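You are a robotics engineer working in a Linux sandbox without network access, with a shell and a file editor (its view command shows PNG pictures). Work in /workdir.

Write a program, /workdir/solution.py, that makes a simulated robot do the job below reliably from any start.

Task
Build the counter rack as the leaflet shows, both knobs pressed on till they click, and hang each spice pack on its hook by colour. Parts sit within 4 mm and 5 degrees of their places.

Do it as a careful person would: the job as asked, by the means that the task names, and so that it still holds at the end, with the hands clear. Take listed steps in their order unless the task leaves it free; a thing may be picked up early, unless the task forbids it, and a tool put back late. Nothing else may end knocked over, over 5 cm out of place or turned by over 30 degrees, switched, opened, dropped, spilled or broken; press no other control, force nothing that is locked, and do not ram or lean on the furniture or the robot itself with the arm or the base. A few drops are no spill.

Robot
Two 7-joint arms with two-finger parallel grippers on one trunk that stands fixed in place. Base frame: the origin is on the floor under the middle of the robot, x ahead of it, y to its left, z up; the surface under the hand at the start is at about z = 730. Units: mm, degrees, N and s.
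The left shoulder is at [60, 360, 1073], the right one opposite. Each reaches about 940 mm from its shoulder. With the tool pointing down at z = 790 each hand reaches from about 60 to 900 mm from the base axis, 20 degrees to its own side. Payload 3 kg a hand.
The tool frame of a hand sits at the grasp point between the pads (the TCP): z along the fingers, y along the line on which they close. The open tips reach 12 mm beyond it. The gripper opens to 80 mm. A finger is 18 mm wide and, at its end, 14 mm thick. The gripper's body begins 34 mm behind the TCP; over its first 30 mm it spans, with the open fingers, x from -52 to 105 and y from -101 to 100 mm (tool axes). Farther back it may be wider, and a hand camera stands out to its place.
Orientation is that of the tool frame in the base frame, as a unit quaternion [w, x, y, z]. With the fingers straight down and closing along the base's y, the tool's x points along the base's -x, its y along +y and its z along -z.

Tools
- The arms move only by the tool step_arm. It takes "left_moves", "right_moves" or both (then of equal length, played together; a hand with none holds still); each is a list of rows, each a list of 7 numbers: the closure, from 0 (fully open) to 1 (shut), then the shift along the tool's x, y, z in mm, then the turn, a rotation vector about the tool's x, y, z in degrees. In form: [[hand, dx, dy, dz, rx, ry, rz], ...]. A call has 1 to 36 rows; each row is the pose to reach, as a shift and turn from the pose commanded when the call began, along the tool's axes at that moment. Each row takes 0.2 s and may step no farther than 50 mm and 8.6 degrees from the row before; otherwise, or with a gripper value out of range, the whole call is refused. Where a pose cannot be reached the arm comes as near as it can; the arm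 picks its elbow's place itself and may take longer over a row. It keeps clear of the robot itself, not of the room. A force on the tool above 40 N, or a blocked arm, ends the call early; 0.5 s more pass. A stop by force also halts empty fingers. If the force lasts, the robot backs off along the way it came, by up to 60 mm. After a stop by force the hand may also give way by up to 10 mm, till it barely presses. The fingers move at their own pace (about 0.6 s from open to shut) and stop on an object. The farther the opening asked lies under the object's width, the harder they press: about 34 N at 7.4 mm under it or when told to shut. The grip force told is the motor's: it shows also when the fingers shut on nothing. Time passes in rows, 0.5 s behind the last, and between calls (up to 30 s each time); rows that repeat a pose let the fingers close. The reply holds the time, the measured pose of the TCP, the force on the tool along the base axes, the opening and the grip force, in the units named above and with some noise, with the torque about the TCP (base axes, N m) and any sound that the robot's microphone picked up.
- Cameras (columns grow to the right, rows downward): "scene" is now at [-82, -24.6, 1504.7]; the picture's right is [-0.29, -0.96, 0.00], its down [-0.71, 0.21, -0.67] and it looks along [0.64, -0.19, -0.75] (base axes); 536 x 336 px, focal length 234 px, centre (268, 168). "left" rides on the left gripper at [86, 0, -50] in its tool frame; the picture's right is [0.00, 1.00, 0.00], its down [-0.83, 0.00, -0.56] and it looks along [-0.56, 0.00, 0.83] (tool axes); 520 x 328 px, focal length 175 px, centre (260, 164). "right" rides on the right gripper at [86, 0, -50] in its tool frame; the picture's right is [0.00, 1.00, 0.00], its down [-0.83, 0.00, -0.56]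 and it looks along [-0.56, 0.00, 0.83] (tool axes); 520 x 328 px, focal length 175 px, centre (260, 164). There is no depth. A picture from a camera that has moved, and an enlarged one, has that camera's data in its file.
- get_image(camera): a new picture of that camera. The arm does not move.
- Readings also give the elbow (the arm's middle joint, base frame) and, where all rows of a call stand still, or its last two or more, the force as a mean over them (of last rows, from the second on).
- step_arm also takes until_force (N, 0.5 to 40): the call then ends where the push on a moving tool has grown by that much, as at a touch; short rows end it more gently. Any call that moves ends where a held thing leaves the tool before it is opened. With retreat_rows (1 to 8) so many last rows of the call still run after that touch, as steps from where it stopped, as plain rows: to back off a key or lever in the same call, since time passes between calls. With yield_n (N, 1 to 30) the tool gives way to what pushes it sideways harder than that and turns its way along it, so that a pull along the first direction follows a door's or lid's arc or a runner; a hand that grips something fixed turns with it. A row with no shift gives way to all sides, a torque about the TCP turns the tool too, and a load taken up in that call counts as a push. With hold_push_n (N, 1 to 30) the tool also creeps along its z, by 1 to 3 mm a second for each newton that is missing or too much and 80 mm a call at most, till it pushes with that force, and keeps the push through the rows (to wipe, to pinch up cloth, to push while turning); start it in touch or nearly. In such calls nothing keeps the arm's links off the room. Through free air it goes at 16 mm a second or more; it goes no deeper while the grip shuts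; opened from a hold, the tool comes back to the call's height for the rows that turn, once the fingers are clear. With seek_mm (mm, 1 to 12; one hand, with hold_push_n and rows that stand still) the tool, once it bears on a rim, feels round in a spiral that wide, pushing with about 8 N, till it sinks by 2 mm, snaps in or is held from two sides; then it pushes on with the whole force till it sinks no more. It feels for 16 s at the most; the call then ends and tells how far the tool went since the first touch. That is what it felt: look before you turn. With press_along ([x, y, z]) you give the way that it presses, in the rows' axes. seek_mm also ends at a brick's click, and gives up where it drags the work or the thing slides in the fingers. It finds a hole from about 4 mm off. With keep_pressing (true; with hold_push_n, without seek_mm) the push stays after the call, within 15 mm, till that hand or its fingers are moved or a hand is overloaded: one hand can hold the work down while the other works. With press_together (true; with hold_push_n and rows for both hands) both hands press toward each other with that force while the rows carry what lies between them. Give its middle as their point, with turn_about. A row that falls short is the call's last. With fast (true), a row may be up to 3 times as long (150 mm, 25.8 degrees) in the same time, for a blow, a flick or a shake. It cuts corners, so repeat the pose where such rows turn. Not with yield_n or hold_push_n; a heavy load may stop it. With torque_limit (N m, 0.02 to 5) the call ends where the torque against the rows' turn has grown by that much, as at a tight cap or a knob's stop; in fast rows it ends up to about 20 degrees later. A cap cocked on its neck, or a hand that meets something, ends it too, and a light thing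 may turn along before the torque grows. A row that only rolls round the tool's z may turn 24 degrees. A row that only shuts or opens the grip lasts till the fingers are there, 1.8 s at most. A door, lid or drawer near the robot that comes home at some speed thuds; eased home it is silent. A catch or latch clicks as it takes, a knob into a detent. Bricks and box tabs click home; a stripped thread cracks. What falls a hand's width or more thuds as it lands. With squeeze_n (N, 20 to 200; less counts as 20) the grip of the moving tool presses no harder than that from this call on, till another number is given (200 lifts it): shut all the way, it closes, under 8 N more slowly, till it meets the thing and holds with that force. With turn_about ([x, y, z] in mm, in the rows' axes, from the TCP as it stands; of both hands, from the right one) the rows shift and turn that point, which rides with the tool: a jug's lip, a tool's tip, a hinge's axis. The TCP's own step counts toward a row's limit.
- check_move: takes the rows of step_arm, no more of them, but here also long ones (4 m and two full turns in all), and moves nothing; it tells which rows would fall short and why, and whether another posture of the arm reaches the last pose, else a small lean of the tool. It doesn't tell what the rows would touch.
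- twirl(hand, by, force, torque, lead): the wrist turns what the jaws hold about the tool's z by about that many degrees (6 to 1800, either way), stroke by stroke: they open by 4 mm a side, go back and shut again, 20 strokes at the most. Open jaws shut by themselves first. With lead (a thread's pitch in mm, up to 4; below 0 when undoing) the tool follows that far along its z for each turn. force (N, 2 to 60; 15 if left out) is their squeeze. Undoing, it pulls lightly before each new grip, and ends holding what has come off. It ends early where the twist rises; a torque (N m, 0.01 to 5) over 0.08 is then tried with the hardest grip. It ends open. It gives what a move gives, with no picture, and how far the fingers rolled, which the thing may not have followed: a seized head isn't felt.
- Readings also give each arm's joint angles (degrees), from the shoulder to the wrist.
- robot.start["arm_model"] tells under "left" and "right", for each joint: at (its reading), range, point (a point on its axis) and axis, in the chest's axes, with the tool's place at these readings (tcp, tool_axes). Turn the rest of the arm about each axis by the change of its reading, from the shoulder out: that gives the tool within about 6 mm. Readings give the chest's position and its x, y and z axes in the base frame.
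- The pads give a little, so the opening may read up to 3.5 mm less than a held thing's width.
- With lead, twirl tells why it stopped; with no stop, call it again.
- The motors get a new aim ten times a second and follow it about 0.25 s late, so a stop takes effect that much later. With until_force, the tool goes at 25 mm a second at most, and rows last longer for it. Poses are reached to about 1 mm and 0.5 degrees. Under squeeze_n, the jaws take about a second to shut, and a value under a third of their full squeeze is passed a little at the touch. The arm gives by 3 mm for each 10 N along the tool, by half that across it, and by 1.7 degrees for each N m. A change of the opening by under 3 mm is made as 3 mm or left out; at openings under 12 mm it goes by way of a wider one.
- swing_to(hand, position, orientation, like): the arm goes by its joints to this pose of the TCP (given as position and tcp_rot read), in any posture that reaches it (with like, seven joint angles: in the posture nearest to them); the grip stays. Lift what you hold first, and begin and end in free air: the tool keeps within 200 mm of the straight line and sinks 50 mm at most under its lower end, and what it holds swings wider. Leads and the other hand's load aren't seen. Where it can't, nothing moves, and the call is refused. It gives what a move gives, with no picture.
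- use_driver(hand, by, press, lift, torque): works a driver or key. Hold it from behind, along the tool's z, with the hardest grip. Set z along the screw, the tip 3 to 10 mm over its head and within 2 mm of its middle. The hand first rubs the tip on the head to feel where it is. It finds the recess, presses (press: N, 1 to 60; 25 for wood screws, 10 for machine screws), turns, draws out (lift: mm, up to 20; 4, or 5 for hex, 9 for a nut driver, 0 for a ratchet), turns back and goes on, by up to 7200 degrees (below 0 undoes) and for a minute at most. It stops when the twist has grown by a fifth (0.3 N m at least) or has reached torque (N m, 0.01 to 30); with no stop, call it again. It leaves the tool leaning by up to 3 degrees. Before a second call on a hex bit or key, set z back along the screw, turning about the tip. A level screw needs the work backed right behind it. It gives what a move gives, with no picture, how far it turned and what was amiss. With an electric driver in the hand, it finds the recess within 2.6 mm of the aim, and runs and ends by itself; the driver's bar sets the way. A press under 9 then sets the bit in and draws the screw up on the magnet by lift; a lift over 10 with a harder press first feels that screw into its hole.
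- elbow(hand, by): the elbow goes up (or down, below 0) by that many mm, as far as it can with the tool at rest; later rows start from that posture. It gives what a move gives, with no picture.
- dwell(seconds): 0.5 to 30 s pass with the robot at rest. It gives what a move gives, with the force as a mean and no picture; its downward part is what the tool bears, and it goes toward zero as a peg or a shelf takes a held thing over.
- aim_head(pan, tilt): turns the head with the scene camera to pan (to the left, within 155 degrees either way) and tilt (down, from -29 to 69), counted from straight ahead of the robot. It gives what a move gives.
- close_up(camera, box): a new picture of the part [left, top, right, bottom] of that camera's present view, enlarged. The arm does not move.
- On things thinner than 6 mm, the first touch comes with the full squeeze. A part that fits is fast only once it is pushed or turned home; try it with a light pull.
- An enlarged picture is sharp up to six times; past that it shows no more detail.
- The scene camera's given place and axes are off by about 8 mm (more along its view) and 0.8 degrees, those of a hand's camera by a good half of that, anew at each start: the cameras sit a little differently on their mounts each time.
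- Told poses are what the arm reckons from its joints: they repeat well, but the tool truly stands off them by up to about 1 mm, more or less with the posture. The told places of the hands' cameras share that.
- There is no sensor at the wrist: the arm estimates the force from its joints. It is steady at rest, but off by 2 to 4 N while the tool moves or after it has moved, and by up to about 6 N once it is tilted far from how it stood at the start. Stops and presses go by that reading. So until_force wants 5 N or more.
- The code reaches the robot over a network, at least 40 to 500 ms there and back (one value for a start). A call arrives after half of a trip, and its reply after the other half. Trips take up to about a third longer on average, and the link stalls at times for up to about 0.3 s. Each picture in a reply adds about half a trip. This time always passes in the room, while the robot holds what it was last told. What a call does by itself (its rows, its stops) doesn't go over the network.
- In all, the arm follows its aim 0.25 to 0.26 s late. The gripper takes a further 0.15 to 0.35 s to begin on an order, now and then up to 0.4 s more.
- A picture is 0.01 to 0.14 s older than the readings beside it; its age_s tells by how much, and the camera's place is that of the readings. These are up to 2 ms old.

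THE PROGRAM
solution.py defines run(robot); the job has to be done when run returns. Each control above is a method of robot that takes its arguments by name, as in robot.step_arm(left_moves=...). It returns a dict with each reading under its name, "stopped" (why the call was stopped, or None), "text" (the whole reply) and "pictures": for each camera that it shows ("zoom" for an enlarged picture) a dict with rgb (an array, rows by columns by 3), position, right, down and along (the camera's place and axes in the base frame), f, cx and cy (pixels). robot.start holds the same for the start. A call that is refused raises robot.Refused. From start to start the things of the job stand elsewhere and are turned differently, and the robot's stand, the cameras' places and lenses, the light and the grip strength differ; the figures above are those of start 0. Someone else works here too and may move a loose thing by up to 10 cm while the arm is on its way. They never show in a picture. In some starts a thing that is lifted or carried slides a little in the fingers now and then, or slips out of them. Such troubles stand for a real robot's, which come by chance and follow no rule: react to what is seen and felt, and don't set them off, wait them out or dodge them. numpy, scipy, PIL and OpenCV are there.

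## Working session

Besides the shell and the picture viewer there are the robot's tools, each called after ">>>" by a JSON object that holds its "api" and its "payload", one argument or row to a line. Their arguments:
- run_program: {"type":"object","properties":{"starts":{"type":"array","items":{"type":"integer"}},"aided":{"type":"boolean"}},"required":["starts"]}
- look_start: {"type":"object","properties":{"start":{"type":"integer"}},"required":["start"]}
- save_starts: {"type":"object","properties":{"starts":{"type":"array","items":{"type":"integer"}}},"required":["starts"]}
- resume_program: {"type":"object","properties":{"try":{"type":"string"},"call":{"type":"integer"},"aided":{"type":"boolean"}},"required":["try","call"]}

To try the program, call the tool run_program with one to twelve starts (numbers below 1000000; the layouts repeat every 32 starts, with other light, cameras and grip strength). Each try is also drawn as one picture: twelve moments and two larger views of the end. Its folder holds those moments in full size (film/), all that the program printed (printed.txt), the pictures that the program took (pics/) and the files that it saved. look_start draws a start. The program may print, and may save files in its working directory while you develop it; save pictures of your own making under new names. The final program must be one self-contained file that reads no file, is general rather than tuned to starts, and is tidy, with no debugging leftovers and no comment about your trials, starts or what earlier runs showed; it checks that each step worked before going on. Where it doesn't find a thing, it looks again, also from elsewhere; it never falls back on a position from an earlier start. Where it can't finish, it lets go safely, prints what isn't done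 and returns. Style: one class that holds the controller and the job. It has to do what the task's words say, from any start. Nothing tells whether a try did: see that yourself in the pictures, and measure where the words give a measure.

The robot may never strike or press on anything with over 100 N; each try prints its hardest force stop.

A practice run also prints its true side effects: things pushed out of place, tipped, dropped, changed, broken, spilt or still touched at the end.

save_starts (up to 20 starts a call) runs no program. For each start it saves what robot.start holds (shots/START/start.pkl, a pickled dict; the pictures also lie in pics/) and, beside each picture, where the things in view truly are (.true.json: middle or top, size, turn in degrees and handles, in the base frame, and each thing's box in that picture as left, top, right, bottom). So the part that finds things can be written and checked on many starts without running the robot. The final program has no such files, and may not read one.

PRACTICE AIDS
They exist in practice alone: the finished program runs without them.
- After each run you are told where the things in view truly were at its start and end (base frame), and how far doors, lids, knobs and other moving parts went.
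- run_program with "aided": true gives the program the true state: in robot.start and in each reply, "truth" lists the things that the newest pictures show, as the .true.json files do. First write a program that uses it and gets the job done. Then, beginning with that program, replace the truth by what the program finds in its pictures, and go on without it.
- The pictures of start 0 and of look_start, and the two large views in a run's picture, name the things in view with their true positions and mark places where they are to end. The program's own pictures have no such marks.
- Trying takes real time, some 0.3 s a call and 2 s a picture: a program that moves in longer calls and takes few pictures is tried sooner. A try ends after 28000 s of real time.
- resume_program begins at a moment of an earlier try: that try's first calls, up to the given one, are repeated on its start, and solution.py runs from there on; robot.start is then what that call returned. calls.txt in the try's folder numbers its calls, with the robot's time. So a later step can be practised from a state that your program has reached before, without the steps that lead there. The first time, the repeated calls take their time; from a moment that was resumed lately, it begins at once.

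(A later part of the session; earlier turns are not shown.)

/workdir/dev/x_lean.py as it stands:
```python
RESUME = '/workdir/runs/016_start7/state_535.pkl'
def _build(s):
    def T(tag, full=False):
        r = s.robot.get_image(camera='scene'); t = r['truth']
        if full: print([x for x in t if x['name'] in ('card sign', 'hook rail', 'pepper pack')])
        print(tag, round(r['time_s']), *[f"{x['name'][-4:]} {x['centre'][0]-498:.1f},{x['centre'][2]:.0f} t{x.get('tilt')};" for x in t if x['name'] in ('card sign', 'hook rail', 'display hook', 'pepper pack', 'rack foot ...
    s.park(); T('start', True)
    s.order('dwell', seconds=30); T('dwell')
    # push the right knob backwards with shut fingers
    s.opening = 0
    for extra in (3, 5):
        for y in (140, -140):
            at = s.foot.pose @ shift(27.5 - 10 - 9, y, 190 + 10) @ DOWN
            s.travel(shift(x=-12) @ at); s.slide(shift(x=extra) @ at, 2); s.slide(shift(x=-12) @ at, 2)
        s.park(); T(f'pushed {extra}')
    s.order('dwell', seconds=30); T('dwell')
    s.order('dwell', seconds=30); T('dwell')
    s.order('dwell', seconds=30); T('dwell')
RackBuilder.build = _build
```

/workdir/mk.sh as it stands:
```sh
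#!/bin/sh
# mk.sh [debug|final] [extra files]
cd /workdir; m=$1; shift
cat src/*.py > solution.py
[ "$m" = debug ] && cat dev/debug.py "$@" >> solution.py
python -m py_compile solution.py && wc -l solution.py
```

```bash
cd /workdir && cat src/g_job.py
```

```text
# ---------------------------------------------------------------- the robot at work

class RackBuilder:
    """The controller and the job. A step that goes wrong raises RuntimeError and is begun again."""

    def __init__(self, robot):
        self.robot, self.reply = robot, robot.start
        self.dice = np.random.default_rng(1)
        self.arms = {hand: arm_from(robot.start, hand) for hand in ('right', 'left')}
        self.mounts = {hand: inverse(arm.tool) @ camera_in(robot.start['pictures'][hand])
                       for hand, arm in self.arms.items()}
        self.tints = {}
        self.hand = self.main = 'right'
        self.opening = 80
        self.held = self.grip = None
        self.clicked = self.sign_ready = self.in_doubt = False
        self.foot = body(FOOT.shape, None)
        self.board = body(BOARD, shift(z=740))
        self.places = leaflet(self.foot)
        self.parts = [Bag(kind=place.kind, shape=place.kind.shape, pose=None, last=None, tries=0)
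                      for place in self.places]

    # ------------------------------------------------------------ what is where

    def tool(self):
        return tool_in(self.reply, self.hand)

    def width(self):
        return self.reply[self.hand + '_grip_width']

    def floor(self):
        return self.board.pose[2, 3]

    def known(self, *without):
        """The bodies whose poses are known, but for the given ones and the one in the hand."""
        if self.foot.pose is None:
            return []
        return [thing for thing in (self.board, self.foot, *self.parts)
                if thing.pose is not None and not among(thing, (self.held, *without))]

    def space(self, *without):
        """What the hand and its load have to keep off."""
        points = np.vstack([apply(self.board.pose, OFF_LIMITS)]
                           + [apply(thing.pose, thing.shape.cloud) for thing in self.known(*without)])
        return Bag(points=points, tree=cKDTree(points), floor=self.floor())

    def zone(self, middle, radius):
        return Bag(middle=np.array(middle, float), radius=radius, floor=self.floor(),
                   behind=inverse(self.board.pose @ shift(x=150))[0])

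    def lose(self, part):
        part.last, part.pose = middle_of(part), None

    def open_places(self):
        return [place for place in self.places if place.part is None]

    def seat(self, place, base=None, offset=0):
        """The pose of a part in its place, or by an offset short of it, with the place's base at the given pose."""
        base = place.bases[0].part.pose if base is None else base
        return pose(apply(base, place.seat + offset), self.foot.pose) @ shift(z=-place.kind.bearing)

    # ------------------------------------------------------------ moving

    def order(self, control, **arguments):
        """Makes one call, takes its readings and notices when the held part is gone."""
        self.reply = getattr(self.robot, control)(**arguments)
        self.clicked |= any(sound in self.reply['text'].partition('heard')[2] for sound in ('snap', 'click'))
        if self.held is not None:
            self.held.pose = self.tool() @ inverse(self.grip.tool)
            if self.width() < 0.8 or 'left the tool' in self.reply['text']:
                self.lose(self.held)
                self.held = None
                raise RuntimeError('the part slipped out of the fingers')

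    def play(self, poses, **options):
        """Runs the tool through the poses; False where a force stopped it."""
        start = self.tool()
        for first in range(0, len(poses), 21):
            steps = [inverse(start) @ goal for goal in poses[first:first + 21]]
            rows = np.array([[1 - self.opening / 80, *step[:3, 3], *turn_of(step)] for step in steps])
            self.order('step_arm', **{self.hand + '_moves': rows.tolist()}, **options)
            if self.reply['stopped']:
                return False
            start = start @ steps[-1]
        return True

    def slide(self, goal, pace=40, **options):
        return self.play(line(self.tool(), goal, pace) or [goal], **options)

    def settle(self, goal, within):
        """Goes straight to the goal and takes out what friction in the joints leaves of the way."""
        for _ in range(4):
            distance, twist = gap(self.tool(), goal)
            if distance < within and twist < 0.35:
                break
            if not self.slide(goal, 15, until_force=15):
                raise RuntimeError('the hand met something')
        if max(gap(self.tool(), goal)) > 3:
            raise RuntimeError('the arm fell short')

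    def fingers(self, opening):
        self.opening = opening
        self.play([self.tool()])

    def travel(self, goal):
        """Goes up, across and down to the goal, no higher than the hand and its load need."""
        arm, start, space = self.arms[self.hand], self.tool(), self.space()
        joints = posture(arm, goal)
        if joints is None:
            raise RuntimeError('a pose is out of reach')
        pace, opening = (45, self.opening) if self.held is None else (32, self.grip.width)

        def clearance(tool):
            gaps = [room(tool, opening, space.points, space.floor)]
            if self.held is not None:
                load = apply(tool @ inverse(self.grip.tool), self.held.shape.cloud[::3])
                gaps += [load[:, 2].min() - space.floor, space.tree.query(load, distance_upper_bound=20)[0].min() - 7]
            return min(gaps)

        up, over = Bag(tool=start, joints=self.reply[self.hand + '_joint angles']), Bag(tool=goal, joints=joints)
        ways, unseen = [], any(part.pose is None for part in self.parts)
        least = max(space.floor + (220 if unseen else 40), min(start[2, 3], goal[2, 3]))
        for height in np.arange(least, max(least + 1, space.floor + 420), 20):
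            for end in (up, over):
                higher = shift(z=max(0, height - end.tool[2, 3])) @ end.tool
                reached = solve(arm, higher, end.joints)
                if reached is not None:
                    end.tool, end.joints = higher, reached
            across = sweep(arm, up.joints, over.joints, pace)
            ways.append((min(clearance(tool) for tool in [up.tool, *across]),
                         line(start, up.tool, pace / 2) + across + line(over.tool, goal, 25)))
            if ways[-1][0] > 11:
                break
        if not self.play(max(ways, key=lambda way: way[0])[1]):
            self.in_doubt = True
            raise RuntimeError('the hand met something')
        drifted = np.array(self.reply[self.hand + '_joint angles'])
        if np.abs(drifted - joints).max() > (30 if self.held is None else 75):
            if min(clearance(tool) for tool in sweep(arm, drifted, joints, 20)) > 12:
                with suppress(self.robot.Refused):
                    self.swing(goal)

    def swing(self, goal):
        """Goes to the goal by the joints, which also brings the arm back into its usual posture."""
        x, y, z, w = Rotation.from_matrix(goal[:3, :3]).as_quat().tolist()
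        self.order('swing_to', hand=self.hand, position=goal[:3, 3].tolist(), orientation=[w, x, y, z],
                   like=posture(self.arms[self.hand], goal).tolist())

    def rise(self, height):
        self.slide(shift(z=max(0, self.floor() + height - self.tool()[2, 3])) @ self.tool(), 30)

    def park(self):
        """Takes the hand out to its own side, out of the other's way and of the head's view."""
        side = np.sign(self.arms[self.hand].points[0, 1])
        goal = pose((290, 700 * side, self.floor() + 330), spin(z=55 * side) @ DOWN)
        if self.foot.pose is None:
            self.rise(310)
            self.swing(goal)
        else:
            self.travel(goal)

    def use(self, hand):
        if hand != self.hand:
            self.fingers(80)
            self.park()
            self.hand = hand
        if hand not in self.tints:
            self.adopt(hand, self.look(self.zone(middle_of(self.foot), 170), 4, head=False))

    # ------------------------------------------------------------ looking

    def cover(self, camera):
        """The bodies of the robot that may hide things from this camera."""
        boxes = [box(*corners.T) for corners in hand_boxes(self.width())]
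        if camera != 'scene':
            return [screen(boxes[:8], self.tool())]
        joints = [chain(arm, self.reply[hand + '_joint angles'])[1] for hand, arm in self.arms.items()]
        links = [rounded(points[ends], 85) for points in joints for ends in ([1, 3], [3, 5])]
        links += [rounded(points[1] - [0 * UP, 330 * UP], 85) for points in joints]
        return [screen(boxes, self.tool()), screen(links, np.eye(4))]

    def head_sees(self, points, share):
        return hidden(points, self.mounts['scene'][:3, 3], hulls_of(self.cover('scene'))).mean() < 1 - share

    def shoot(self, camera, points, most=6):
        """A view from this camera, enlarged as far as still shows the points."""
        if camera == 'scene':
            where = self.mounts[camera], self.cover(camera), (1.2, 0.03)
        else:
            where = self.tool() @ self.mounts[camera], self.cover(camera), (0.7, 0.06)
        whole = view_of(self.robot.start['pictures'][camera], *where)
        pixels = project(whole, points)[0].clip(0, whole.size)
        half = whole.size / 2 / np.clip((whole.size / (np.ptp(pixels, axis=0) + 1)).min(), 1, most)
        middle = np.clip((pixels.min(0) + pixels.max(0)) / 2, half, whole.size - half)
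        reply = self.robot.close_up(camera=camera, box=np.r_[middle - half, middle + half].round(2).tolist())
        view = view_of(reply['pictures']['zoom'], *where)
        view.camera, view.paints = camera, paints_in(view, self.tints.get(camera, USUAL_TINT))
        return view

    def look(self, zone, count=3, head=True):
        """So many views of a zone, from sides as unlike as may be; one is the head's if the arm lets it see."""
        arm, hulls, space, views = self.arms[self.hand], hulls_of(self.known()), self.space(), []
        rim = np.vstack([ring(zone.radius, 0), ring(zone.radius * 0.7, min(zone.radius, 120))]) + zone.middle
        rim = np.vstack([rim, zone.middle - UP * min(zone.radius, zone.middle[2] - zone.floor)])
        height = max(165, zone.floor + 350 - zone.middle[2])
        stations = [station(self.mounts[self.hand], zone.middle, yaw + self.dice.uniform(0, 30), pitch, height)
                    for yaw, pitch in product(range(0, 360, 30), (8, -6, -20))]
        stations = [Bag(tool=tool, joints=posture(arm, tool), eye=(tool @ self.mounts[self.hand])[:3, 3])
                    for tool in stations if room(tool, 80, space.points, space.floor) > 15]
        stations = [stand for stand in stations if stand.joints is not None]

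        def merit(stand):
            way = unit(stand.eye - zone.middle)
            apart = min([42] + [angle(way, unit(view.pose[:3, 3] - zone.middle)) for view in views])
            blocked = hidden(zone.middle + zone.radius * way + ring(12, 0), stand.eye, hulls).mean()
            journey = np.abs(stand.joints - self.reply[self.hand + '_joint angles']).max()
            return apart - 0.3 * angle(way, UP) - 60 * blocked - 0.05 * journey

        while stations and len(views) < count:
            if head and self.head_sees((rim + zone.middle) / 2, 0.8):
                views.append(self.shoot('scene', rim))
                head = False
            else:
                stations.sort(key=merit)
                self.travel(stations.pop().tool)
                views.append(self.shoot(self.hand, rim))
        return views

    def find_foot(self):
        """Finds the foot roughly with the head, which looks round if need be."""
        picture = self.robot.start['pictures']['scene']
        for pan in (0, -35, 35, -15, 15, None):
            self.mounts['scene'] = camera_in(picture)
            view = self.shoot('scene', box((200, 900), (-700, 700), [self.floor()]), most=1)
            for spot in red_patches(view, self.floor()):
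                close, level = self.shoot('scene', ring(230, 0) + spot), np.array([1, 1, 0.1, 0, 0, 1])
                probes = [colour_probe(FOOT.shape, close, [])]
                places = pose(spot) @ nudges(self.dice.uniform(-90, 90, (8000, 6)) * level)
                place = winnow(FOOT, places, lambda tried, reach: misfit(tried, probes, 2 * reach), self.dice, level)[0]
                found = body(FOOT.shape, place)
                if fit([close], [found], [freedom([found], (20, 20, 20, 0.5, 0.5, 5))]) > 0.6:
                    eye, way = close.pose[:3, 3], found.pose[:3, 3] - close.pose[:3, 3]
                    place = pose(eye + way * (self.floor() - eye[2]) / way[2], spin(z=bearing(found.pose[:3, 0])))
                    self.foot.pose = self.board.pose = place
                    return
            if pan is not None:
                self.order('aim_head', pan=pan, tilt=48)
                picture = self.robot.get_image(camera='scene')['pictures']['scene']
        raise RuntimeError('the foot is not to be seen')

    def measure_foot(self):
        """Measures the foot from all round and by a touch, and with it where the hand's camera really sits."""
        arm, space, views = self.arms[self.hand], self.space(), []
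        side = -np.sign(arm.points[0, 1])
        for yaw, pitch, y in ((0, 0, -230), (-85, 15, -120), (-65, -14, 120), (0, 32, 120), (0, 0, 230),
                              (90, 28, 120), (150, 25, 0), (80, -14, -150)):
            spot = apply(self.foot.pose, (0, side * y, 20))
            tool = station(self.mounts[self.hand], spot, bearing(spot - arm.points[0]) + side * yaw, pitch, 310)
            if posture(arm, tool) is not None and room(tool, 80, space.points, space.floor) > 20:
                self.travel(tool)
                views.append(self.shoot(self.hand, apply(self.foot.pose, block(190, 400, 0, 50))))
        align([self.foot], self.foot.pose, (12, 12, 4, 0.01, 0.01, 1.5), views, [], self.dice, coarse=4)
        self.calibrate(self.hand, views, [self.foot], freedom([self.foot], (20, 20, 20, 0.02, 0.02, 3)))
        self.board.pose = self.foot.pose
        self.foot.pose = shift(z=self.feel_foot()) @ self.foot.pose
        self.calibrate(self.hand, views, [self.foot], freedom([self.foot], (5, 5, 0.1, 0.02, 0.02, 1)))
        self.board.pose = self.foot.pose

    def feel_foot(self):
        """Touches the foot lightly; gives how much higher it is than it looked."""
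        touching = self.foot.pose @ shift(z=16 + 12) @ DOWN
        self.opening = 30
        self.travel(shift(z=14) @ touching)
        missed = self.slide(shift(z=-16) @ touching, 1, until_force=7)
        higher = self.tool()[2, 3] - touching[2, 3]
        self.rise(100)
        return 0 if missed or abs(higher) > 11 else higher

    def calibrate(self, camera, views, things, *freedoms):
        """Corrects a camera's mount, and its views, so that the things appear where they are."""
< truncated lines 281-344 >
...     if not at_hand():
                self.survey([around(x, y, 160)], kind)
        return at_hand()

    def locate(self, part, hint):
        """Takes a close look from three sides at where a part should be; True if it is there."""
        zone = self.zone(apply(hint, part.shape.middle), part.shape.radius + 25)
        views = self.look(zone)
        found = views and search(part.kind, views, self.known(part), zone, self.dice, [hint])
        if found and found.score > 0.4:
            part.pose, part.last = found.pose, None
            return True
        return False

    def measure(self, part, place=None, views=None):
        """Fits a part, and what carries the place, to the views, or as the hand and the head see them now.

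        Gives the share of the part's outline that was found, and the pose of the place's base.
        """
        bases = [base.part for base in place.bases] if place else []
        mouth = apply(bases[0].pose, place.seat) if place else middle_of(part)
        if not views:
            points = np.vstack([apply(part.pose, part.shape.marks), mouth])
            views = [self.shoot(self.hand, rounded(points, 12), 2.6)]
            views[0].doubt = 0.01, 0.01
            if self.head_sees(points, 0.2):
                views.append(self.shoot('scene', rounded(points, 45)))

        def fitted(start, frame, doubt):
            others = self.known(part, *bases)
            return refit(body(part.shape, start), frame, doubt, bases, pose(mouth), views, others, self.dice)

        if part is self.held:
            best = self.fit_in_hand(fitted, np.array([3, 0.7, 3, 0.6, 6, 0.6]) * len(views) / 2)
        else:
            doubt = 1.5, 1.5, 1.5 if place else 0.15, *[min(2.5, 100 / part.shape.radius)] * 3
            best = fitted(part.pose, pose(middle_of(part)), doubt)
        part.pose = best.pose
        return best.share, best.base

    def fit_in_hand(self, fitted, doubt):
        """The best fit of the held part: as it was gripped, as it was last seen, or slid down from there."""
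        part, tool = self.held, self.tool()
        caught_anew = abs(self.width() - self.grip.width) > 3
        slides = np.outer((18, 24, 30, 36) if caught_anew else (0, 7, 14), tool[:3, 1] * tool[2, 1] - UP)
        starts = [tool @ inverse(self.grip.first)] + [pose(slide) @ part.pose for slide in slides]

        def merit(found):
            inside = inverse(tool) @ found.pose
            moved = 2 * max(gap(inverse(inside), self.grip.first)) + max(gap(inverse(inside), self.grip.tool))
            return found.share - moved / 900 + pinched(part.shape, inside, self.width())

        best = max((fitted(start, tool @ shift(z=4), doubt) for start in starts), key=merit)
        if caught_anew:
            self.grip.first, self.grip.width = inverse(best.pose) @ tool, self.width()
        return best

    def offset(self, place, views=None):
        """How far the place's part is from where it belongs, in shares of what is allowed; infinite if it is gone."""
        part, middle = place.part, pose(place.kind.shape.middle)
        before = part.pose
        share, base = self.measure(part, place, views)
        if share < 0.45:
            part.pose = before
            return np.inf
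        part.pose = self.seat(place) @ inverse(self.seat(place, base)) @ part.pose
        error = inverse(nearest(part.kind, self.seat(place), part.pose) @ middle) @ part.pose @ middle
        sagging = (0.7, 1, 0.4) if part.kind.bearing else 1
        return max(length(error[:3, 3] * sagging) / 4, length(turn_of(error)) / 5)

    # ------------------------------------------------------------ handling a part

    def plan(self, part, seat=None):
        """The cheapest way to take a part into a seat or, with no seat, to lay it down for a better grip."""
        space = self.space(part)
        if seat is None:
            endings = restings(part.kind, space, self.board.pose, self.arms, self.main)
        else:
            endings = seatings(part, seat, self.mounts)
        space = Bag(points=space.points, floor=min(space.floor, lowest(part.shape, part.pose) + 1))
        return handling(part, self.arms, self.main, space, endings)

    def take(self, plan):
        """Checks from just above that the part is still there, and grips it."""
        if plan.cost == np.inf:
            raise RuntimeError('the hand cannot get at the part')
        part, tool = plan.part, plan.take.tool
        on_part, back = inverse(part.pose) @ tool, shift(z=-standoff(part.kind, plan.grip.tool))
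        self.use(plan.hand)
        self.opening = plan.take.opening
        self.travel(tool @ back)
        if self.measure(part)[0] < 0.5:
            self.lose(part)
            raise RuntimeError('the part is no longer where it was seen')
        tool = part.pose @ on_part
        self.settle(tool @ back, 1.2)
        self.slide(tool, 5, until_force=8)
        if gap(self.tool(), tool)[0] > 4:
            raise RuntimeError('the fingers met something on the way to the part')
        self.fingers(0)
        if not max(0.8, plan.grip.width - 4) < self.width() < plan.grip.width + 1.5:
            self.fingers(plan.take.opening)
            raise RuntimeError('the fingers did not close on the part as planned')
        self.held, self.grip = part, Bag(tool=plan.grip.tool, first=plan.grip.tool, width=self.width())

    def release(self, opening):
        part, self.held = self.held, None
        self.fingers(opening)
        self.slide(self.tool() @ shift(z=-standoff(part.kind, self.grip.tool)), 12)

    def lay_down(self, give):
        self.travel(shift(z=25) @ give.tool)
        self.slide(give.tool, 3, until_force=6)
        self.release(give.opening)

    def aim(self, place):
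        """Measures how the held part sits in the fingers and where its place is; gives the tool's way in, if any."""
        part = self.held
        share, base = self.measure(part, place)
        if share < 0.45:
            return []
        self.grip.tool = inverse(part.pose) @ self.tool()
        return [nearest(part.kind, self.seat(place, base, offset), part.pose) @ self.grip.tool
                for offset in part.kind.way_in]

    def line_up(self, place, aside):
        """Brings the held part to the start of its way in, shifted aside, and gives that way."""
        way = []
        for _ in range(4):
            way = [aside @ step for step in self.aim(place)]
            close = way and max(gap(self.tool(), way[0])) < 3 + length(aside[:3, 3])
            self.settle(way[0] if way else shift(-8, 0, 8) @ self.tool(), place.kind.play)
            if close:
                break
        if not way:
            raise RuntimeError('the part is not seen clearly in the fingers')
        return way

    def insert(self, place):
        """Brings the held part into its place. Where it catches, it is aimed anew and tried a little aside."""
        kind, heading = place.kind, spin(z=lean_and_yaw(self.tool())[1])
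        for count, (x, y) in enumerate([(0, 0), (0, 0), (1, 0), (-1, 0), (0, 0.8), (0, -0.8), (2, 0), (-2, 0)]):
            way = self.line_up(place, pose(apply(heading, (x, y, 0)) * (0.7 + kind.play)))
            if self.press(kind, way[-1], kind.push * min(1 + count / 10, 1.25)) if kind.push else self.thread(way):
                return
            self.slide(way[0], 5)
        raise RuntimeError('the part does not go into its place')

    def press(self, kind, home, force):
        """Lowers the held part till it bears; True if it is then home, and has clicked where it has to."""
        self.clicked = False
        self.slide(shift(z=-3 - 0.35 * force) @ home, 2 if kind.way_in[0, 2] > 30 else 1.2, until_force=force)
        return self.clicked if kind is KNOB else self.tool()[2, 3] - home[2, 3] < 4

    def thread(self, way):
        """Leads the held pack over the tip of its hook and along it."""
        return self.play([step for a, b in zip(way, way[1:]) for step in line(a, b, 3)], until_force=6)

    def recover(self):
        """After a mishap: lays down what is still in the hand, or draws the empty hand back."""
        if self.held is None:
            self.slide(self.tool() @ shift(z=-30), 10)
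            return
        kind, space = self.held.kind, self.space()
        gives = restings(kind, space, self.board.pose, self.arms, self.main)(self.hand, self.grip)
        give = best_end(self.arms[self.hand], kind, self.grip, gives, space)
        if give.cost < np.inf:
            self.lay_down(give)
        else:
            self.slide(shift(z=space.floor - lowest(kind.shape, self.held.pose)) @ self.tool(), 4, until_force=6)
            self.release(min(self.grip.width + 10, 80))

    # ------------------------------------------------------------ the job

    def prepare(self):
        """Finds the rack and calibrates the cameras on it."""
        for self.hand in self.arms:
            self.park()
        self.find_foot()
        self.main = min(self.arms, key=lambda hand: length(self.arms[hand].points[0] - middle_of(self.foot)))
        self.hand = self.main
        self.measure_foot()
        self.park()
        stretches = [apply(self.foot.pose, block(200, 380, 0, 50, y=y)) for y in (0, 220, -220)]
        self.adopt('scene', [self.shoot('scene', stretch) for stretch in stretches])

    def choose(self, kind, goal):
        """Picks a loose part of the kind, best an upright one near its goal, and takes a close look at it."""
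        self.use(self.main)
        parts = self.seek(kind)
        if not parts:
            raise RuntimeError('the part is not to be found')
        part = min(parts, key=lambda part: gap(part.pose, goal)[0] + 2 * angle(part.pose[:3, 2], UP) + 100 * part.tries)
        part.tries += 1
        if not self.locate(part, part.pose):
            self.lose(part)
            raise RuntimeError('the part is not where it was seen')
        return part

    def draw_out_sign(self):
        """Slides the sign along its holder: right behind the finished rack the hand would have no room for it."""
        part = self.choose(SIGN, self.foot.pose)
        x, y, _ = apply(inverse(self.board.pose), part.pose[:3, 3])
        if abs(x - SIGN_HOLDER) < 8 and y > SIGN_DRAWN_OUT + 15:
            move = pose(self.board.pose[:3, 1] * (SIGN_DRAWN_OUT - y))
            plan = self.plan(part, move @ part.pose)
            self.take(plan)
            start, lift = self.tool(), shift(z=2.5)
            arrived = self.play([lift @ start, *line(lift @ start, lift @ move @ start, 5), move @ start], until_force=9)
            self.release(plan.take.opening)
            if not arrived:
                raise RuntimeError('the sign caught on something')
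        self.sign_ready = True

    def fill_place(self):
        """One go at the next place: fetches a part for it and puts it in, or lays it down for a better grip."""
        place = self.open_places()[0]
        kind, seat = place.kind, self.seat(place)
        part, eyelet = self.choose(kind, seat), kind.bearing * UP
        hangs = kind.bearing and (np.abs(apply(inverse(seat) @ part.pose, eyelet) - eyelet) < (30, 8, 8)).all()
        plan = self.plan(part, seat)
        if plan.cost > DETOUR and not hangs:
            detour = self.plan(part)
            if detour.cost + DETOUR / 2 < plan.cost:
                self.take(detour)
                self.lay_down(detour.give)
                return
        self.take(plan)
        self.in_doubt = True
        if hangs:
            self.thread([self.tool(), *self.aim(place)[-2:]])
        else:
            hover = self.seat(place, offset=kind.way_in[0] + 20 * unit(kind.way_in[0]))
            self.travel(hover @ inverse(seat) @ plan.give.tool)
            self.insert(place)
        self.release(plan.give.opening)
        place.part = part
        if self.offset(place) > 0.75:
            self.inspect(place, min(0.85 + 0.1 * (part.tries - 1), 1.2))
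        self.in_doubt = not self.open_places()

    def inspect(self, place, allowed):
        """Looks at a placed part from several sides, and frees the place if the part is not right in it."""
        part = place.part
        offset = self.offset(place, self.look(self.zone(middle_of(part), part.shape.radius + 30), 4))
        if offset > allowed:
            place.part = None
            if offset == np.inf:
                self.lose(part)
            raise RuntimeError(f'the {place.name} does not sit right')

    def review(self):
        """Looks the whole rack over: follows it if it has been pushed, and inspects the parts that look amiss."""
        self.use(self.main)
        self.park()
        views = self.look(self.zone(apply(self.foot.pose, 110 * UP), 180), 4)
        filled = [place for place in self.places if place.part is not None]
        ghost, level = body(FOOT.shape, self.foot.pose), (4, 4, 0.01, 0.01, 0.01, 1.5)
        align([ghost], ghost.pose, level, views, self.known(self.foot), self.dice, coarse=2)
        seen = fit(views, [ghost], [freedom([ghost], level)], self.known(self.foot))
        if seen > CLEAR and (np.array(gap(ghost.pose, self.foot.pose)) > (1.5, 0.5)).any():
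            move = ghost.pose @ inverse(self.foot.pose)
            for thing in [self.foot] + [place.part for place in filled]:
                thing.pose = move @ thing.pose
        carriers = [base for place in filled for base in place.bases]
        for place in filled:
            before = place.part.pose
            amiss = not among(place, carriers) and self.offset(place, views) > 1.2
            place.part.pose = before
            if amiss:
                self.inspect(place, 1.2)
        self.in_doubt = False

    def next_step(self):
        if 'scene' not in self.tints:
            return self.prepare
        if not self.sign_ready:
            return self.draw_out_sign
        if self.in_doubt:
            return self.review
        return self.fill_place if self.open_places() else None

    def build(self):
        """Takes step after step till the job is done or one step has failed too often."""
        tries, mishap = Counter(), None
        for step in iter(self.next_step, None):
            stage = step, len(self.open_places())
            tries[stage] += 1
            if tries[stage] > 12:
                break
            try:
                if mishap:
                    self.recover()
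                step()
                mishap = None
            except (RuntimeError, self.robot.Refused) as error:
                mishap = error
        with suppress(RuntimeError, self.robot.Refused):
            if mishap:
                self.recover()
            self.park()
        if self.next_step():
            undone = ', '.join(place.name for place in self.open_places()) or 'the last check'
            print(f'Not done: {undone} ({mishap or "no good grip was found"}).')
        else:
            print('The rack is built and the packs hang on it.')


def run(robot):
    RackBuilder(robot).build()
```

```bash
cd /workdir && sed -n 278,348p src/g_job.py; cat src/e_kit.py
```

```text
    def calibrate(self, camera, views, things, *freedoms):
        """Corrects a camera's mount, and its views, so that the things appear where they are."""
        mount = freedom(views, (6, 0.6))
        if fit(views, things, [mount, *freedoms], self.known(self.board, *things), (12, 12, 8, 8, 5, 4, 3, 2)) < 0.65:
            raise RuntimeError(f'the {camera} camera does not show the foot where it should be')
        self.remount(camera, views, mount.moved)
        self.tints[camera] = np.median([board_tint(view, self.foot.pose) for view in views], axis=0)

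    def remount(self, camera, views, change):
        self.mounts[camera] = self.mounts[camera] @ change
        for view in views:
            view.pose = view.pose @ change

    def adopt(self, camera, views):
        """Calibrates a further camera on the foot and the board, once these are known."""
        ghost, eye = body(FOOT.shape, self.foot.pose), views[0].pose
        align([ghost], eye, (4, 4, 10, 0.7, 0.7, 0.7), views[:1], self.known(self.foot), self.dice, coarse=4)
        self.remount(camera, views, inverse(eye) @ self.foot.pose @ inverse(ghost.pose) @ eye)
        self.calibrate(camera, views, [self.foot, self.board])

    def survey(self, zones, wanted):
        """Looks zones over: forgets the loose parts that have left their places in them and finds missing ones.

        A faint find of the wanted kind gets a closer look.
        """
        looks = [(zone, self.look(zone)) for zone in zones]
        for (zone, views), part in product(looks, self.loose_parts()):
            if views and part.pose is not None and length((middle_of(part) - zone.middle)[:2]) < zone.radius - 30:
                ghost = body(part.shape, part.pose)
                if fit(views, [ghost], [loose(ghost, (1, 1))], self.known(part), reaches=(3, 2)) < 0.4:
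                    self.lose(part)
        absent = []
        for part in sorted(self.parts, key=lambda part: -len(part.shape.cloud)):
            if part.pose is None and not among(part.kind, absent):
                found = self.best_find(part.kind, looks)
                if found.score > CLEAR:
                    part.pose, part.last = found.pose, None
                elif not (found.score > FAINT and part.kind is wanted and self.locate(part, found.pose)):
                    absent.append(part.kind)

    def best_find(self, kind, looks):
        hints = [self.board.pose @ shift(*holder) for holder in kind.holders]
        hints += [self.seat(place) for place in self.open_places()[:1] if place.kind is kind]
        finds = [search(kind, views, self.known(), zone, self.dice, hints) for zone, views in looks if views]
        return max(finds, key=lambda found: found.score, default=Bag(score=-1))

    def loose_parts(self):
        return [part for part in self.parts if not among(part, [place.part for place in self.places])]

    def seek(self, kind):
        """The loose parts of a kind. Lost parts are sought where they were last, then all over the board."""
        def at_hand():
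            return [part for part in self.loose_parts() if part.kind is kind and part.pose is not None]

        def around(x, y, radius):
            return self.zone(apply(self.board.pose, (x, y, 20)), radius)

        for part in self.parts:
            if part.pose is None and part.last is not None:
                x, y, _ = apply(inverse(self.board.pose), part.last)
                self.survey([around(x, y, 130 + part.shape.radius / 2)], part.kind)
                part.last = None
        if not at_hand():
            self.survey([around(-45, y, 230) for y in (-270, 0, 290)], kind)
        for y, x in product((200, 400, 0, -200, -400), (-160, 50)):
            if not at_hand():
                self.survey([around(x, y, 160)], kind)
        return at_hand()

    def locate(self, part, hint):
# ---------------------------------------------------------------- the kit

SIDES = (1, -1)
HOOK_HOLES = (96, 32, -32, -96)
PACK_COLOURS = ('green', 'yellow', 'red', 'blue')
POST_HOLDERS = [(72.5, 215 * s) for s in SIDES]
PACK_HOLDERS = list(product((-87.5, 2.5), (-240, -328)))
HOOK_HOLDERS = [(7.5, 225), (7.5, 280), (-77.5, 280), (-77.5, 335)]
SIGN_HOLDER, SIGN_DRAWN_OUT = 107.5, -158

BOARD = shape([('plain', block(118, 333, 0, 3))]
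              + [('wood', block(5, 332, 0.5, 2.5, 56 * s)) for s in SIDES]
              + [('wood', block(36, 36, 0, 26, x, y)) for x, y in POST_HOLDERS]
              + [('wood', block(24, 62, 0, 36, x, y)) for x, y in PACK_HOLDERS]
              + [('wood', block(21, 21, 0, 16, x, y)) for x, y in HOOK_HOLDERS]
              + [('wood', block(24, 8, 0, 8, -153, 65 * s)) for s in SIDES]
              + [('wood', block(10, 14, 0, 12, SIGN_HOLDER, 70 * s)) for s in SIDES])

# Behind the board the leaflet leans on its stand, and higher up there is a wall shelf.
OFF_LIMITS = np.r_[skin(solid('white', np.r_[block(0, 500, 0, 0, 155, -10), block(10, 500, 268, 268, 340, -10)]), 10),
                   skin(solid('wood', box((0, 300), (-600, 600), (660, 760))), 30)]

ACROSS_X, ACROSS_Y, ACROSS_Z = spin(z=90), np.eye(4), spin(x=90)


def grips(points, closing, width, backs, cost=0, firm=True):
    """Tool poses in a part's frame, all round the closing line, with the TCP by `backs` short of the points."""
    return [Bag(tool=pose(point, closing) @ spin(y=pitch) @ spin(z=flip) @ shift(z=-back),
                width=width, cost=cost + 2 * (back - backs[0]), firm=firm)
            for point, pitch, flip, back in product(points, range(0, 360, 15), (0, 180), backs)]


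def rolls(point, axis, step):
    return [about(point, spin(**{axis: a})) for a in range(0, 360, step)]


def kind_of(model, symmetry=360, lies=(), twins=(), holders=(), holds=(), way_in=(), play=1.0, push=8, bearing=0):
    """A kind of part.

    symmetry: the turn about its z that leaves it the same; lies: how it may rest other than upright;
    twins: moves after which its colours look much the same; way_in: its offsets from its place, from
    just clear of the rack on; play: how well it has to be aimed; push: the force that seats it.
    """
    return Bag(shape=model, symmetry=symmetry, lies=np.array([np.eye(4), np.eye(4), *lies]), twins=twins[1:],
               holders=holders, grips=holds, way_in=np.array(way_in, float), play=play, push=push, bearing=bearing)


FOOT = kind_of(shape([('red', block(105, 320, 0, 16))]
                     + [('black', lathe((14, 16), (14, 46), x=27.5, y=140 * s)) for s in SIDES]),
               twins=rolls((0, 0, 0), 'z', 180))

POST = kind_of(shape([('wood', lathe((7, 0), (7, 160))), ('wood', lathe((4, 160), (4, 183), (1.4, 187)))]),
               symmetry=1, lies=[spin(y=90), spin(y=85), spin(y=95)], twins=rolls((0, 0, 93), 'y', 180),
               holders=POST_HOLDERS, way_in=[(0, 0, 47), (0, 0, 0)], push=10,
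               holds=grips([(0, 0, 157)], ACROSS_Y, 14, [0])
               + grips([(0, 0, 145), (0, 0, 115), (0, 0, 85)], ACROSS_Y, 14, [4, 7, 10, 13], cost=8))

RAIL = kind_of(shape([('red', block(28, 312, -16, 0))]
                     + [('black', np.array([(9 + leaf * x, 64 * s + y, z) for y in (-8, 8)
                                            for x, z in ((1.7, 0), (5, 0), (1.7, 10), (6.3, 18.3))]))
                        for s, leaf in product(SIDES, SIDES)],
                     [(ring(4.65, z, 0, 140 * s), way * UP) for s in SIDES for z, way in ((0, 1), (-16, -1))]
                     + [(ring(6.22, 0, -5, y, corners=4), UP) for y in HOOK_HOLES]),
               lies=[spin(y=a) for a in (0, 25, -25, 90, -90, 180)],
               twins=[spin(z=a) @ roll for a in (0, 180) for roll in rolls((0, 0, -8), 'y', 30)],
               way_in=[(0, 0, 33), (0, 0, 0)], push=10,
               holds=grips([(0, 0, -8)], ACROSS_X, 28, [5.5, 8])
               + grips([(0, 30, -8), (0, -30, -8)], ACROSS_X, 28, [5.5, 8], cost=25)
               + grips([(0, 100, -8), (0, -100, -8)], ACROSS_X, 28, [5.5], cost=60, firm=False)
               + grips([(0, 0, -8)], ACROSS_Z, 16, [4, 10], cost=30))

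KNOB = kind_of(shape([('black', lathe((10, 0), (10, 17.8), (8.8, 19)))], [(ring(4.4, 0), -UP)]),
               symmetry=1, lies=[spin(y=90), spin(y=180)], way_in=[(0, 0, 14), (0, 0, 0)], push=26,
               twins=rolls((0, 0, 9.5), 'y', 90) + rolls((0, 0, 9.5), 'x', 90)[1::2],
               holds=grips([(0, 0, 9.5)], ACROSS_Y, 20, [5.5, 8]))

HOOK = kind_of(shape([('white', rounded(block(11.6, 13.6, 1.2, 13.8), 1.2)),
                      ('white', rounded(box((-45.5, -4), (-1, 1), (6.2, 8.2)), 1)),
                      ('white', rounded(np.r_[block(0, 2, 6.2, 8.2, -45), block(0, 2, 8.7, 10.7, -54.3)], 1)),
                      ('cream', rounded(block(6.4, 6.4, -13.2, 2), 0.8))]),
               lies=[spin(y=-22), spin(y=-22), spin(x=90), spin(x=-90), spin(x=180), spin(y=90)],
               twins=rolls((0, 0, 7), 'x', 45), way_in=[(0, 0, 17), (0, 0, 0)], play=0.35, push=6,
               holds=grips([(0, 0, 7.5)], ACROSS_Y, 16, [7, 10])
               + grips([(-3.5, 0, 7.5)], ACROSS_Y, 16, [7, 10], cost=10)
               + grips([(0, 0, 7.2)], ACROSS_X, 14, [15.6], cost=40)
               + grips([(-22, 0, 7), (-36, 0, 7)], ACROSS_Y, 4, [3, 6], cost=50, firm=False)
               + grips([(-22, 0, 7), (-36, 0, 7)], ACROSS_Z, 4, [3, 6], cost=50, firm=False))

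PACKS = [kind_of(shape([(colour, block(2.4, 56, 91, 125)), ('film', np.r_[block(5.2, 52, 0, 91), block(10, 42, 5, 86)])],
                       [(ring(5.9, 1.2 * s, 112.5)[:, ::-1], np.array([s, 0, 0])) for s in SIDES]),
                 symmetry=180, lies=[spin(y=90), spin(y=90), spin(y=45), spin(x=90)], holders=PACK_HOLDERS,
                 way_in=[(-35, 0, 6.4), (-27, 0, 6.2), (-18, 0, 3.9), (0, 0, 3), (0, 0, 0)], push=0, bearing=116.3,
                 holds=grips([(0, 19, 125), (0, -19, 125)], ACROSS_X, 2.4, [0])
                 + grips([(0, 0, 75), (0, 0, 45)], ACROSS_Y, 52, [8, 12, 15], cost=40))
         for colour in PACK_COLOURS]

SIGN = kind_of(shape([('green', block(2, 200, 45, 55)), ('cream', block(2, 200, 0, 45))], one_sided=True),
               lies=[spin(y=45), spin(y=90)], twins=rolls((0, 0, 50), 'y', 15) + [spin(z=180)],
               holders=[(SIGN_HOLDER, 0), (SIGN_HOLDER, SIGN_DRAWN_OUT)], way_in=[(0, 0, 24), (0, 0, 0)], push=10,
               holds=grips([(0, 0, 49)], ACROSS_X, 2, [0, 5])
               + grips([(0, y, 49) for y in (-85, -35, 35, 85)], ACROSS_X, 2, [0, 5], cost=25))


def leaflet(foot):
    """The places in the leaflet's order. Each has its `seat` on the first of its `bases`, by which it is aimed at."""
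    def place(name, kind, seat, *bases):
        return Bag(name=name, kind=kind, seat=np.array(seat, float), bases=bases, part=None)

    ground = Bag(part=foot)
    ends = ('left', 'right')
    posts = [place(f'{end} post', POST, (27.5, 140 * s, 4), ground) for end, s in zip(ends, SIDES)]
    rail = place('rail', RAIL, (27.5, 0, 180), ground, *posts)
    knobs = [place(f'{end} knob', KNOB, (0, 0, 177), post, rail) for end, post in zip(ends, posts)]
    hooks = [place(f'hook {k + 1}', HOOK, (-5, y, 0), rail) for k, y in enumerate(HOOK_HOLES)]
    packs = [place(f'{colour} pack', kind, (-27.5, 0, 7.2), hook, rail)
             for colour, kind, hook in zip(PACK_COLOURS, PACKS, hooks)]
    return [*posts, rail, *knobs, *hooks, *packs, place('sign', SIGN, (9, 0, 0), rail)]
```

```bash
cd /workdir && cat dev/debug.py; sed -i "s/round(r\['time_s'\]), //" dev/x_lean.py; ./mk.sh debug dev/x_lean.py
```

```text
# ================================================================ practice only
import pickle, time, traceback, functools, os
from PIL import Image
np.set_printoptions(precision=1, suppress=True, linewidth=200)
_LOG = open('log.txt', 'w'); _T0 = time.time(); _S = Bag(me=None, n=0, calls=0, events=[], views=None)
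NAMES = {id(k): n for k, n in zip([FOOT, POST, RAIL, KNOB, HOOK, SIGN, *PACKS], ['foot', 'post', 'rail', 'knob', 'hook', 'sign', 'pepper', 'turmeric', 'chilli', 'cinnamon'])}
SHAPES = {id(k.shape): NAMES[id(k)] for k in [FOOT, POST, RAIL, KNOB, HOOK, SIGN, *PACKS]}; SHAPES[id(BOARD)] = 'board'
def L(*a): print(f'{time.time()-_T0:4.0f} c{_S.calls}', *a, file=_LOG, flush=True)
def P(T):
    if T is None: return 'None'
    T = inverse(_S.me.board.pose) @ T
    return f"{T[:3,3]}{Rotation.from_matrix(T[:3,:3]).as_euler('ZYX', degrees=True)}".replace('  ', ' ')
def TP(T):
    T = inverse(_S.me.board.pose) @ T; l, y = lean_and_yaw(T); return f"{T[:3,3]} y{y:.0f} l{l[:2].round()}"
def six(T): return np.r_[T[:3, 3], turn_of(T)]
def sheet(name, views, things, others):
    _S.n += 1; ims = []
    for v in views:
        im = np.uint8(255 * (v.image.clip(0, 255) / 255) ** .7)
        for k, t in enumerate(things):
            for p in outline(t, v, hulls_of([*others, *things]), 3).pixels:
                x, y = np.round(p).astype(int); im[y, x] = [(0, 255, 255), (255, 0, 255), (0, 255, 0), (0, 0, 255)][k % 4]
        ims.append(im[4:332, 8:528] if len(v.cover) > 1 else im[::-1, ::-1])
    Image.fromarray(np.hstack(ims)).save(f'd{_S.n:03}_{name}.jpg', quality=92, subsampling=0); return f'd{_S.n:03}'
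def dump(name, views, bodies, **more):
    pickle.dump(dict(views=[dict(png=cv2.imencode('.png', v.rgb)[1], **{k: x for k, x in vars(v).items() if k not in ('image', 'edges', 'paints', 'rgb', 'cover')}, cover=[([s.corners for s in c.shape.solids], c.pose) for c in v.cover]) for v in views],
                     bodies=[(SHAPES[id(b.shape)], b.pose) for b in bodies], tints=_S.me.tints, **more), open(f'{name}.pkl', 'wb'))
def wrapm(name):
    def deco(f):
        old = getattr(RackBuilder, name); setattr(RackBuilder, name, lambda self, *a, **k: f(old, self, *a, **k))
    return deco
def wrapf(name):
    def deco(f):
        old = globals()[name]; globals()[name] = lambda *a, **k: f(old, *a, **k)
    return deco
@wrapf('view_of')
def _(old, pic, *a):
    v = old(pic, *a); v.rgb = np.asarray(pic['rgb']); return v
@wrapm('shoot')
def _(old, s, cam, *a, **k):
    _S.calls += 1; v = old(s, cam, *a, **k); v.camera = cam; return v
@wrapm('order')
def _(old, s, control, **k):
    _S.calls += 1
    try: old(s, control, **k)
    finally:
        r = s.reply; heard = r['text'].partition('heard')[2].split('\n')[0]
        if r['stopped'] or heard : L('   ', control, k.get('by', ''), (r['stopped'] or '')[:70], heard, r[s.hand + '_wrist_force'], TP(s.tool()))
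@wrapf('fit')
def _(old, views, things, freedoms, others=(), *a, **k):
    q = old(views, things, freedoms, others, *a, **k); _S.fit = (views, things, others); return q
@wrapm('look')
def _(old, s, zone, *a, **k):
    _S.views = old(s, zone, *a, **k); zone.views = _S.views; return _S.views
@wrapm('calibrate')
def _(old, s, cam, views, *f):
    b = s.mounts[cam]
    try: old(s, cam, views, *f)
    finally: L('calibrate', cam, len(views), six(inverse(b) @ s.mounts[cam]), six(s.foot.pose), np.multiply(100, s.tints.get(cam, 0)))
@wrapm('find_foot')
def _(old, s):
    old(s); L('foot', six(s.foot.pose))
@wrapf('search')
def _(old, kind, views, known, zone, dice, hints=()):
    f = old(kind, views, known, zone, dice, hints); _S.found = f
    if f.score > .2: L('  search', NAMES[id(kind)], f'{f.score:.2f}', P(f.pose))
    return f
@wrapm('survey')
def _(old, s, zones, *a):
    K = [body(b.shape, b.pose) for b in s.known()]; old(s, zones, *a)
    for zone in zones: V = vars(zone).pop('views'); n = sheet('survey', V, s.known()[1:], [s.board]); dump(n, V, K, zone=zone)
    L('survey', n, apply(inverse(s.board.pose), zone.middle), 'missing', [NAMES[id(p.kind)] for p in s.parts if p.pose is None])
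@wrapm('locate')
def _(old, s, part, h):
    zone = s.zone(apply(h, part.shape.middle), part.shape.radius + 25); _S.found = None; keep = _S.views
    try: return old(s, part, h)
    finally:
        if _S.found:
            n = sheet('locate', _S.views, [_S.found] if _S.found.score > -1 else [], s.known(part)); dump(n, _S.views, s.known(part), zone=zone, kind=NAMES[id(part.kind)], hint=h); L('locate', n, NAMES[id(part.kind)])
        _S.views = keep
@wrapm('lose')
def _(old, s, part):
    L('  lose', NAMES[id(part.kind)], P(part.pose)); old(s, part)
@wrapf('refit')
def _(old, *a):
    r = old(*a); _S.fits.append((r, _S.fit)); return r
@wrapm('measure')
def _(old, s, part, place=None, views=None):
    b = part.pose; _S.fits = []; q, base = old(s, part, place, views); _S.fit = [f for r, f in _S.fits if r.pose is part.pose][0]; n = sheet('measure', *_S.fit); bases = [x.part for x in place.bases] if place else []
    dump(n, _S.fit[0], [body(part.shape, b), *bases, *_S.fit[2]], nb=len(bases), tool=s.tool(), held=part is s.held, result=part.pose)
    F = s.tool() if part is s.held else pose(middle_of(part)); M = pose(apply(bases[0].pose, place.seat)) if place else None
    L('  measure', n, f'{q:.2f}', [round(100 * r.share) for r, f in _S.fits][1:], len(_S.fit[0]), 'hand' if part is s.held else 'free', six(inverse(F) @ part.pose @ inverse(b) @ F), 'base', six(inverse(M) @ base @ inverse(bases[0].pose) @ M) if place else '')
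    return q, base
@wrapm('offset')
def _(old, s, place, *a):
    o = old(s, place, *a); p = place.part; m = pose(p.shape.middle); L('  offset', place.name, f'{o:.2f}', six(inverse(nearest(p.kind, s.seat(place), p.pose) @ m) @ p.pose @ m)); return o
@wrapm('plan')
def _(old, s, part, seat=None):
    t = time.process_time(); p = old(s, part, seat)
    L('plan', 'lay' if seat is None else 'seat', f'{p.cost:.0f} {time.process_time()-t:.1f}s', *((p.hand, 'w', p.grip.width, TP(p.take.tool), p.take.opening, f'{p.take.cost:.0f}', '->', TP(p.give.tool), p.give.opening, f'{p.give.cost:.0f}') if p.cost < np.inf else ())); return p
@wrapm('fingers')
def _(old, s, w):
    old(s, w)
    if w == 0: L('  grip', s.reply[s.hand + '_grip_width'], s.reply[s.hand + '_wrist_force'], np.round(s.reply[s.hand + '_joint angles']))
@wrapm('press')
def _(old, s, kind, home, feel):
    a = s.tool()[:3, 3] - home[:3, 3]; r = old(s, kind, home, feel); L('  press', r, feel, 'from', a, 'to', s.tool()[:3, 3] - home[:3, 3], s.reply[s.hand + '_wrist_force'])
    if not r: _S.events.append('miss ' + NAMES[id(kind)])
    return r
@wrapm('thread')
def _(old, s, way):
    r = old(s, way); L('  thread', r, s.tool()[:3, 3] - way[-1][:3, 3], s.reply[s.hand + '_wrist_force']); return r
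@wrapm('lay_down')
def _(old, s, give):
    _S.events.append('laid ' + NAMES[id(s.held.kind)] + ' ' + s.hand[0]); old(s, give)
@wrapm('travel')
def _(old, s, goal):
    old(s, goal); j = np.array(s.reply[s.hand + '_joint angles']); m = posture(s.arms[s.hand], goal); g = gap(s.tool(), goal)
    if np.abs(j - m).max() > 35 or max(g) > 4: L('    travel', TP(goal), np.round(g, 1), j.round(), m.round(), s.reply['text'][:200].replace('\n', '|') if max(g) > 4 else '')
    if max(g) > 4: _S.events.append('short')
def _step(old, s):
    name = s.open_places()[0].name if old.__name__ == 'fill_place' else old.__name__
    L('=====', name)
    pickle.dump(dict(flags=(s.sign_ready, s.in_doubt), mounts=s.mounts, tints=s.tints, hand=s.hand, opening=s.opening, foot=s.foot.pose, board=s.board.pose, arms=s.arms, lenses={k: {**p, 'rgb': np.asarray(p['rgb']).shape} for k, p in s.robot.start['pictures'].items()},
                     parts=[(p.pose, p.last, p.tries) for p in s.parts], places=[[k for k, p in enumerate(s.parts) if p is pl.part] for pl in s.places]), open(f'state_{_S.calls}.pkl', 'wb'))
    if len(_S.events) > MAXEV: raise KeyError('too many events')
    try: old(s)
    except Exception as e:
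        L('TROUBLE', repr(e)); _S.events.append(f'{name}: {e}'[:60].replace('the ', '')); raise
for _n in ('fill_place', 'review', 'draw_out_sign'): wrapm(_n)(_step)
MAXEV = 12
@wrapm('feel_foot')
def _(old, s):
    h = old(s); L('feel', h); return h
RESUME = None
def run(robot):
    if RESUME:
        st = pickle.load(open(RESUME, 'rb')); r = dict(robot.dwell(seconds=0.5)); _S.calls = 1
        r['pictures'] = {k: {**p, 'rgb': np.zeros(p['rgb'], np.uint8)} for k, p in st['lenses'].items()}
        robot.start = r; globals()['arm_from'] = lambda start, hand: st['arms'][hand]
    _S.me = s = RackBuilder(robot)
    if RESUME:
        s.mounts, s.tints, s.hand, s.opening, s.foot.pose, s.board.pose = (st[k] for k in ('mounts', 'tints', 'hand', 'opening', 'foot', 'board'))
        s.sign_ready, s.in_doubt = st['flags']
        for p, x in zip(s.parts, st['parts']): p.pose, p.last, p.tries = x
        for pl, k in zip(s.places, st['places']): pl.part = s.parts[k[0]] if k else None
    try: s.build()
    except Exception: print(traceback.format_exc()[-900:])
    print(f'{time.time()-_T0:.0f}s cpu {time.process_time():.0f}', '; '.join(_S.events))
1882 solution.py
```

>>> {"api": "resume_program", "payload": {
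  "try": "016_start7",
  "call": 535,
  "aided": true
}}

```text
start 7: the program ran to its end; ended at 986 s after 27 calls; force stops 0; side effects: none; picture: runs/018_start7/film.png
truly, at the start (base frame, mm): rack post middle [570.0, -65.0, 833.0], turned -90.0 degrees; rack post middle [570.0, -495.0, 833.0], turned -90.0 degrees; hook rail middle [376.0, -287.0, 761.0], turned 85.0 degrees; display hook middle [481.0, -55.0, 756.0], turned -90.0 degrees; pepper pack middle [410.0, -520.0, 802.0], turned -90.0 degrees; display hook middle [396.0, 0.0, 756.0], turned -90.0 degrees; turmeric pack middle [500.0, -520.0, 802.0], turned -90.0 degrees; display hook middle [507.0, 31.0, 745.0], turned 111.0 degrees; chilli pack middle [410.0, -608.0, 802.0], turned -90.0 degrees; display hook middle [432.0, 74.0, 745.0], turned -88.0 degrees; cinnamon pack middle [500.0, -608.0, 802.0], turned -90.0 degrees; card sign middle [605.0, -280.0, 767.0], turned -90.0 degrees; rack foot middle [498.0, -280.0, 763.0], turned -90.0 degrees; counter rack work board middle [455.0, -280.0, 753.0], turned -90.0 degrees; counter rack leaflet middle [784.0, -285.0, 863.0], turned -85.0 degrees; kitchen scale tare button middle [614.0, 345.0, 779.0], slid to -0.0 (shut 0.0, open 2.0)
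truly, at the end (base frame, mm): rack post middle [525.0, -140.0, 837.0], turned 37.0 degrees; rack post middle [525.0, -420.0, 837.0], turned 30.0 degrees; hook rail middle [525.0, -281.0, 921.0], turned -90.0 degrees; display hook middle [495.0, -185.0, 918.0], turned -90.0 degrees; pepper pack middle [493.0, -185.0, 871.0], turned -90.0 degrees; display hook middle [495.0, -249.0, 918.0], turned -90.0 degrees; turmeric pack middle [493.0, -249.0, 871.0], turned -89.0 degrees; display hook middle [495.0, -312.0, 918.0], turned -90.0 degrees; chilli pack middle [493.0, -313.0, 871.0], turned -90.0 degrees; display hook middle [495.0, -376.0, 918.0], turned -90.0 degrees; cinnamon pack middle [494.0, -377.0, 871.0], turned -90.0 degrees; card sign middle [531.0, -280.0, 948.0], turned -90.0 degrees; post knob middle [525.0, -140.0, 930.0], turned 62.0 degrees; post knob middle [525.0, -420.0, 930.0], turned 94.0 degrees; label card middle [600.0, 705.0, 761.0], its own corners [[565.0, 736.0, 760.0], [584.0, 661.0, 760.0], [635.0, 673.0, 760.0], [616.0, 749.0, 760.0]], 100% lying open; label card middle [600.0, 805.0, 761.0], its own corners [[583.0, 848.0, 760.0], [566.0, 772.0, 760.0], [617.0, 761.0, 760.0], [634.0, 838.0, 760.0]], 100% lying open
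truly, parts that move: kitchen scale tare button slides from 0 (shut) to 2 (open) mm: -0 at the start, -0 to -0 on the way, -0 at the end
[{'name': 'hook rail', 'centre': [523.0, -281.0, 921.0], 'size': [312.0, 29.0, 34.0], 'yaw': -90.0, 'tilt': 2, 'foot_top_z': [904.0, 939.0]}, {'name': 'pepper pack', 'centre': [492.0, -185.0, 871.0], 'size': [56.0, 10.0, 125.0], 'yaw': -90.0, 'tilt': 1, 'foot_top_z': [808.0, 933.0]}, {'name': 'card sign', 'centre': [529.0, -281.0, 948.0], 'size': [200.0, 2.0, 55.0], 'yaw': -90.0, 'tilt': 4, 'foot_top_z': [920.0, 975.0]}]
start rail 25.0,921 t2; hook -5.0,918 t7; pack -6.0,871 t1; hook -5.0,918 t7; hook -5.0,918 t7; hook -5.0,918 t7; sign 31.0,948 t4;
dwell rail 25.0,921 t2; hook -5.0,918 t7; pack -6.0,871 t1; hook -5.0,918 t7; hook -5.0,918 t7; hook -5.0,918 t7; sign 31.0,948 t4;
pushed 3 rail 26.0,921 t2; hook -4.0,918 t7; pack -5.0,871 t1; hook -4.0,918 t7; hook -4.0,918 t7; hook -4.0,918 t7; sign 33.0,948 t2;
pushed 5 rail 27.0,921 t2; hook -3.0,918 t6; pack -5.0,871 t1; hook -3.0,918 t6; hook -3.0,918 t6; hook -3.0,918 t6; sign 33.0,948 t4;
dwell rail 27.0,921 t2; hook -3.0,918 t6; pack -5.0,871 t1; hook -3.0,918 t6; hook -3.0,918 t6; hook -3.0,918 t6; sign 33.0,948 t4;
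dwell rail 27.0,921 t2; hook -3.0,918 t6; pack -5.0,871 t1; hook -3.0,918 t6; hook -3.0,918 t6; hook -3.0,918 t6; sign 33.0,948 t4;
dwell rail 27.0,921 t2; hook -3.0,918 t6; pack -5.0,871 t1; hook -3.0,918 t6; hook -3.0,918 t6; hook -3.0,918 t6; sign 33.0,948 t4;
285s cpu 2
```

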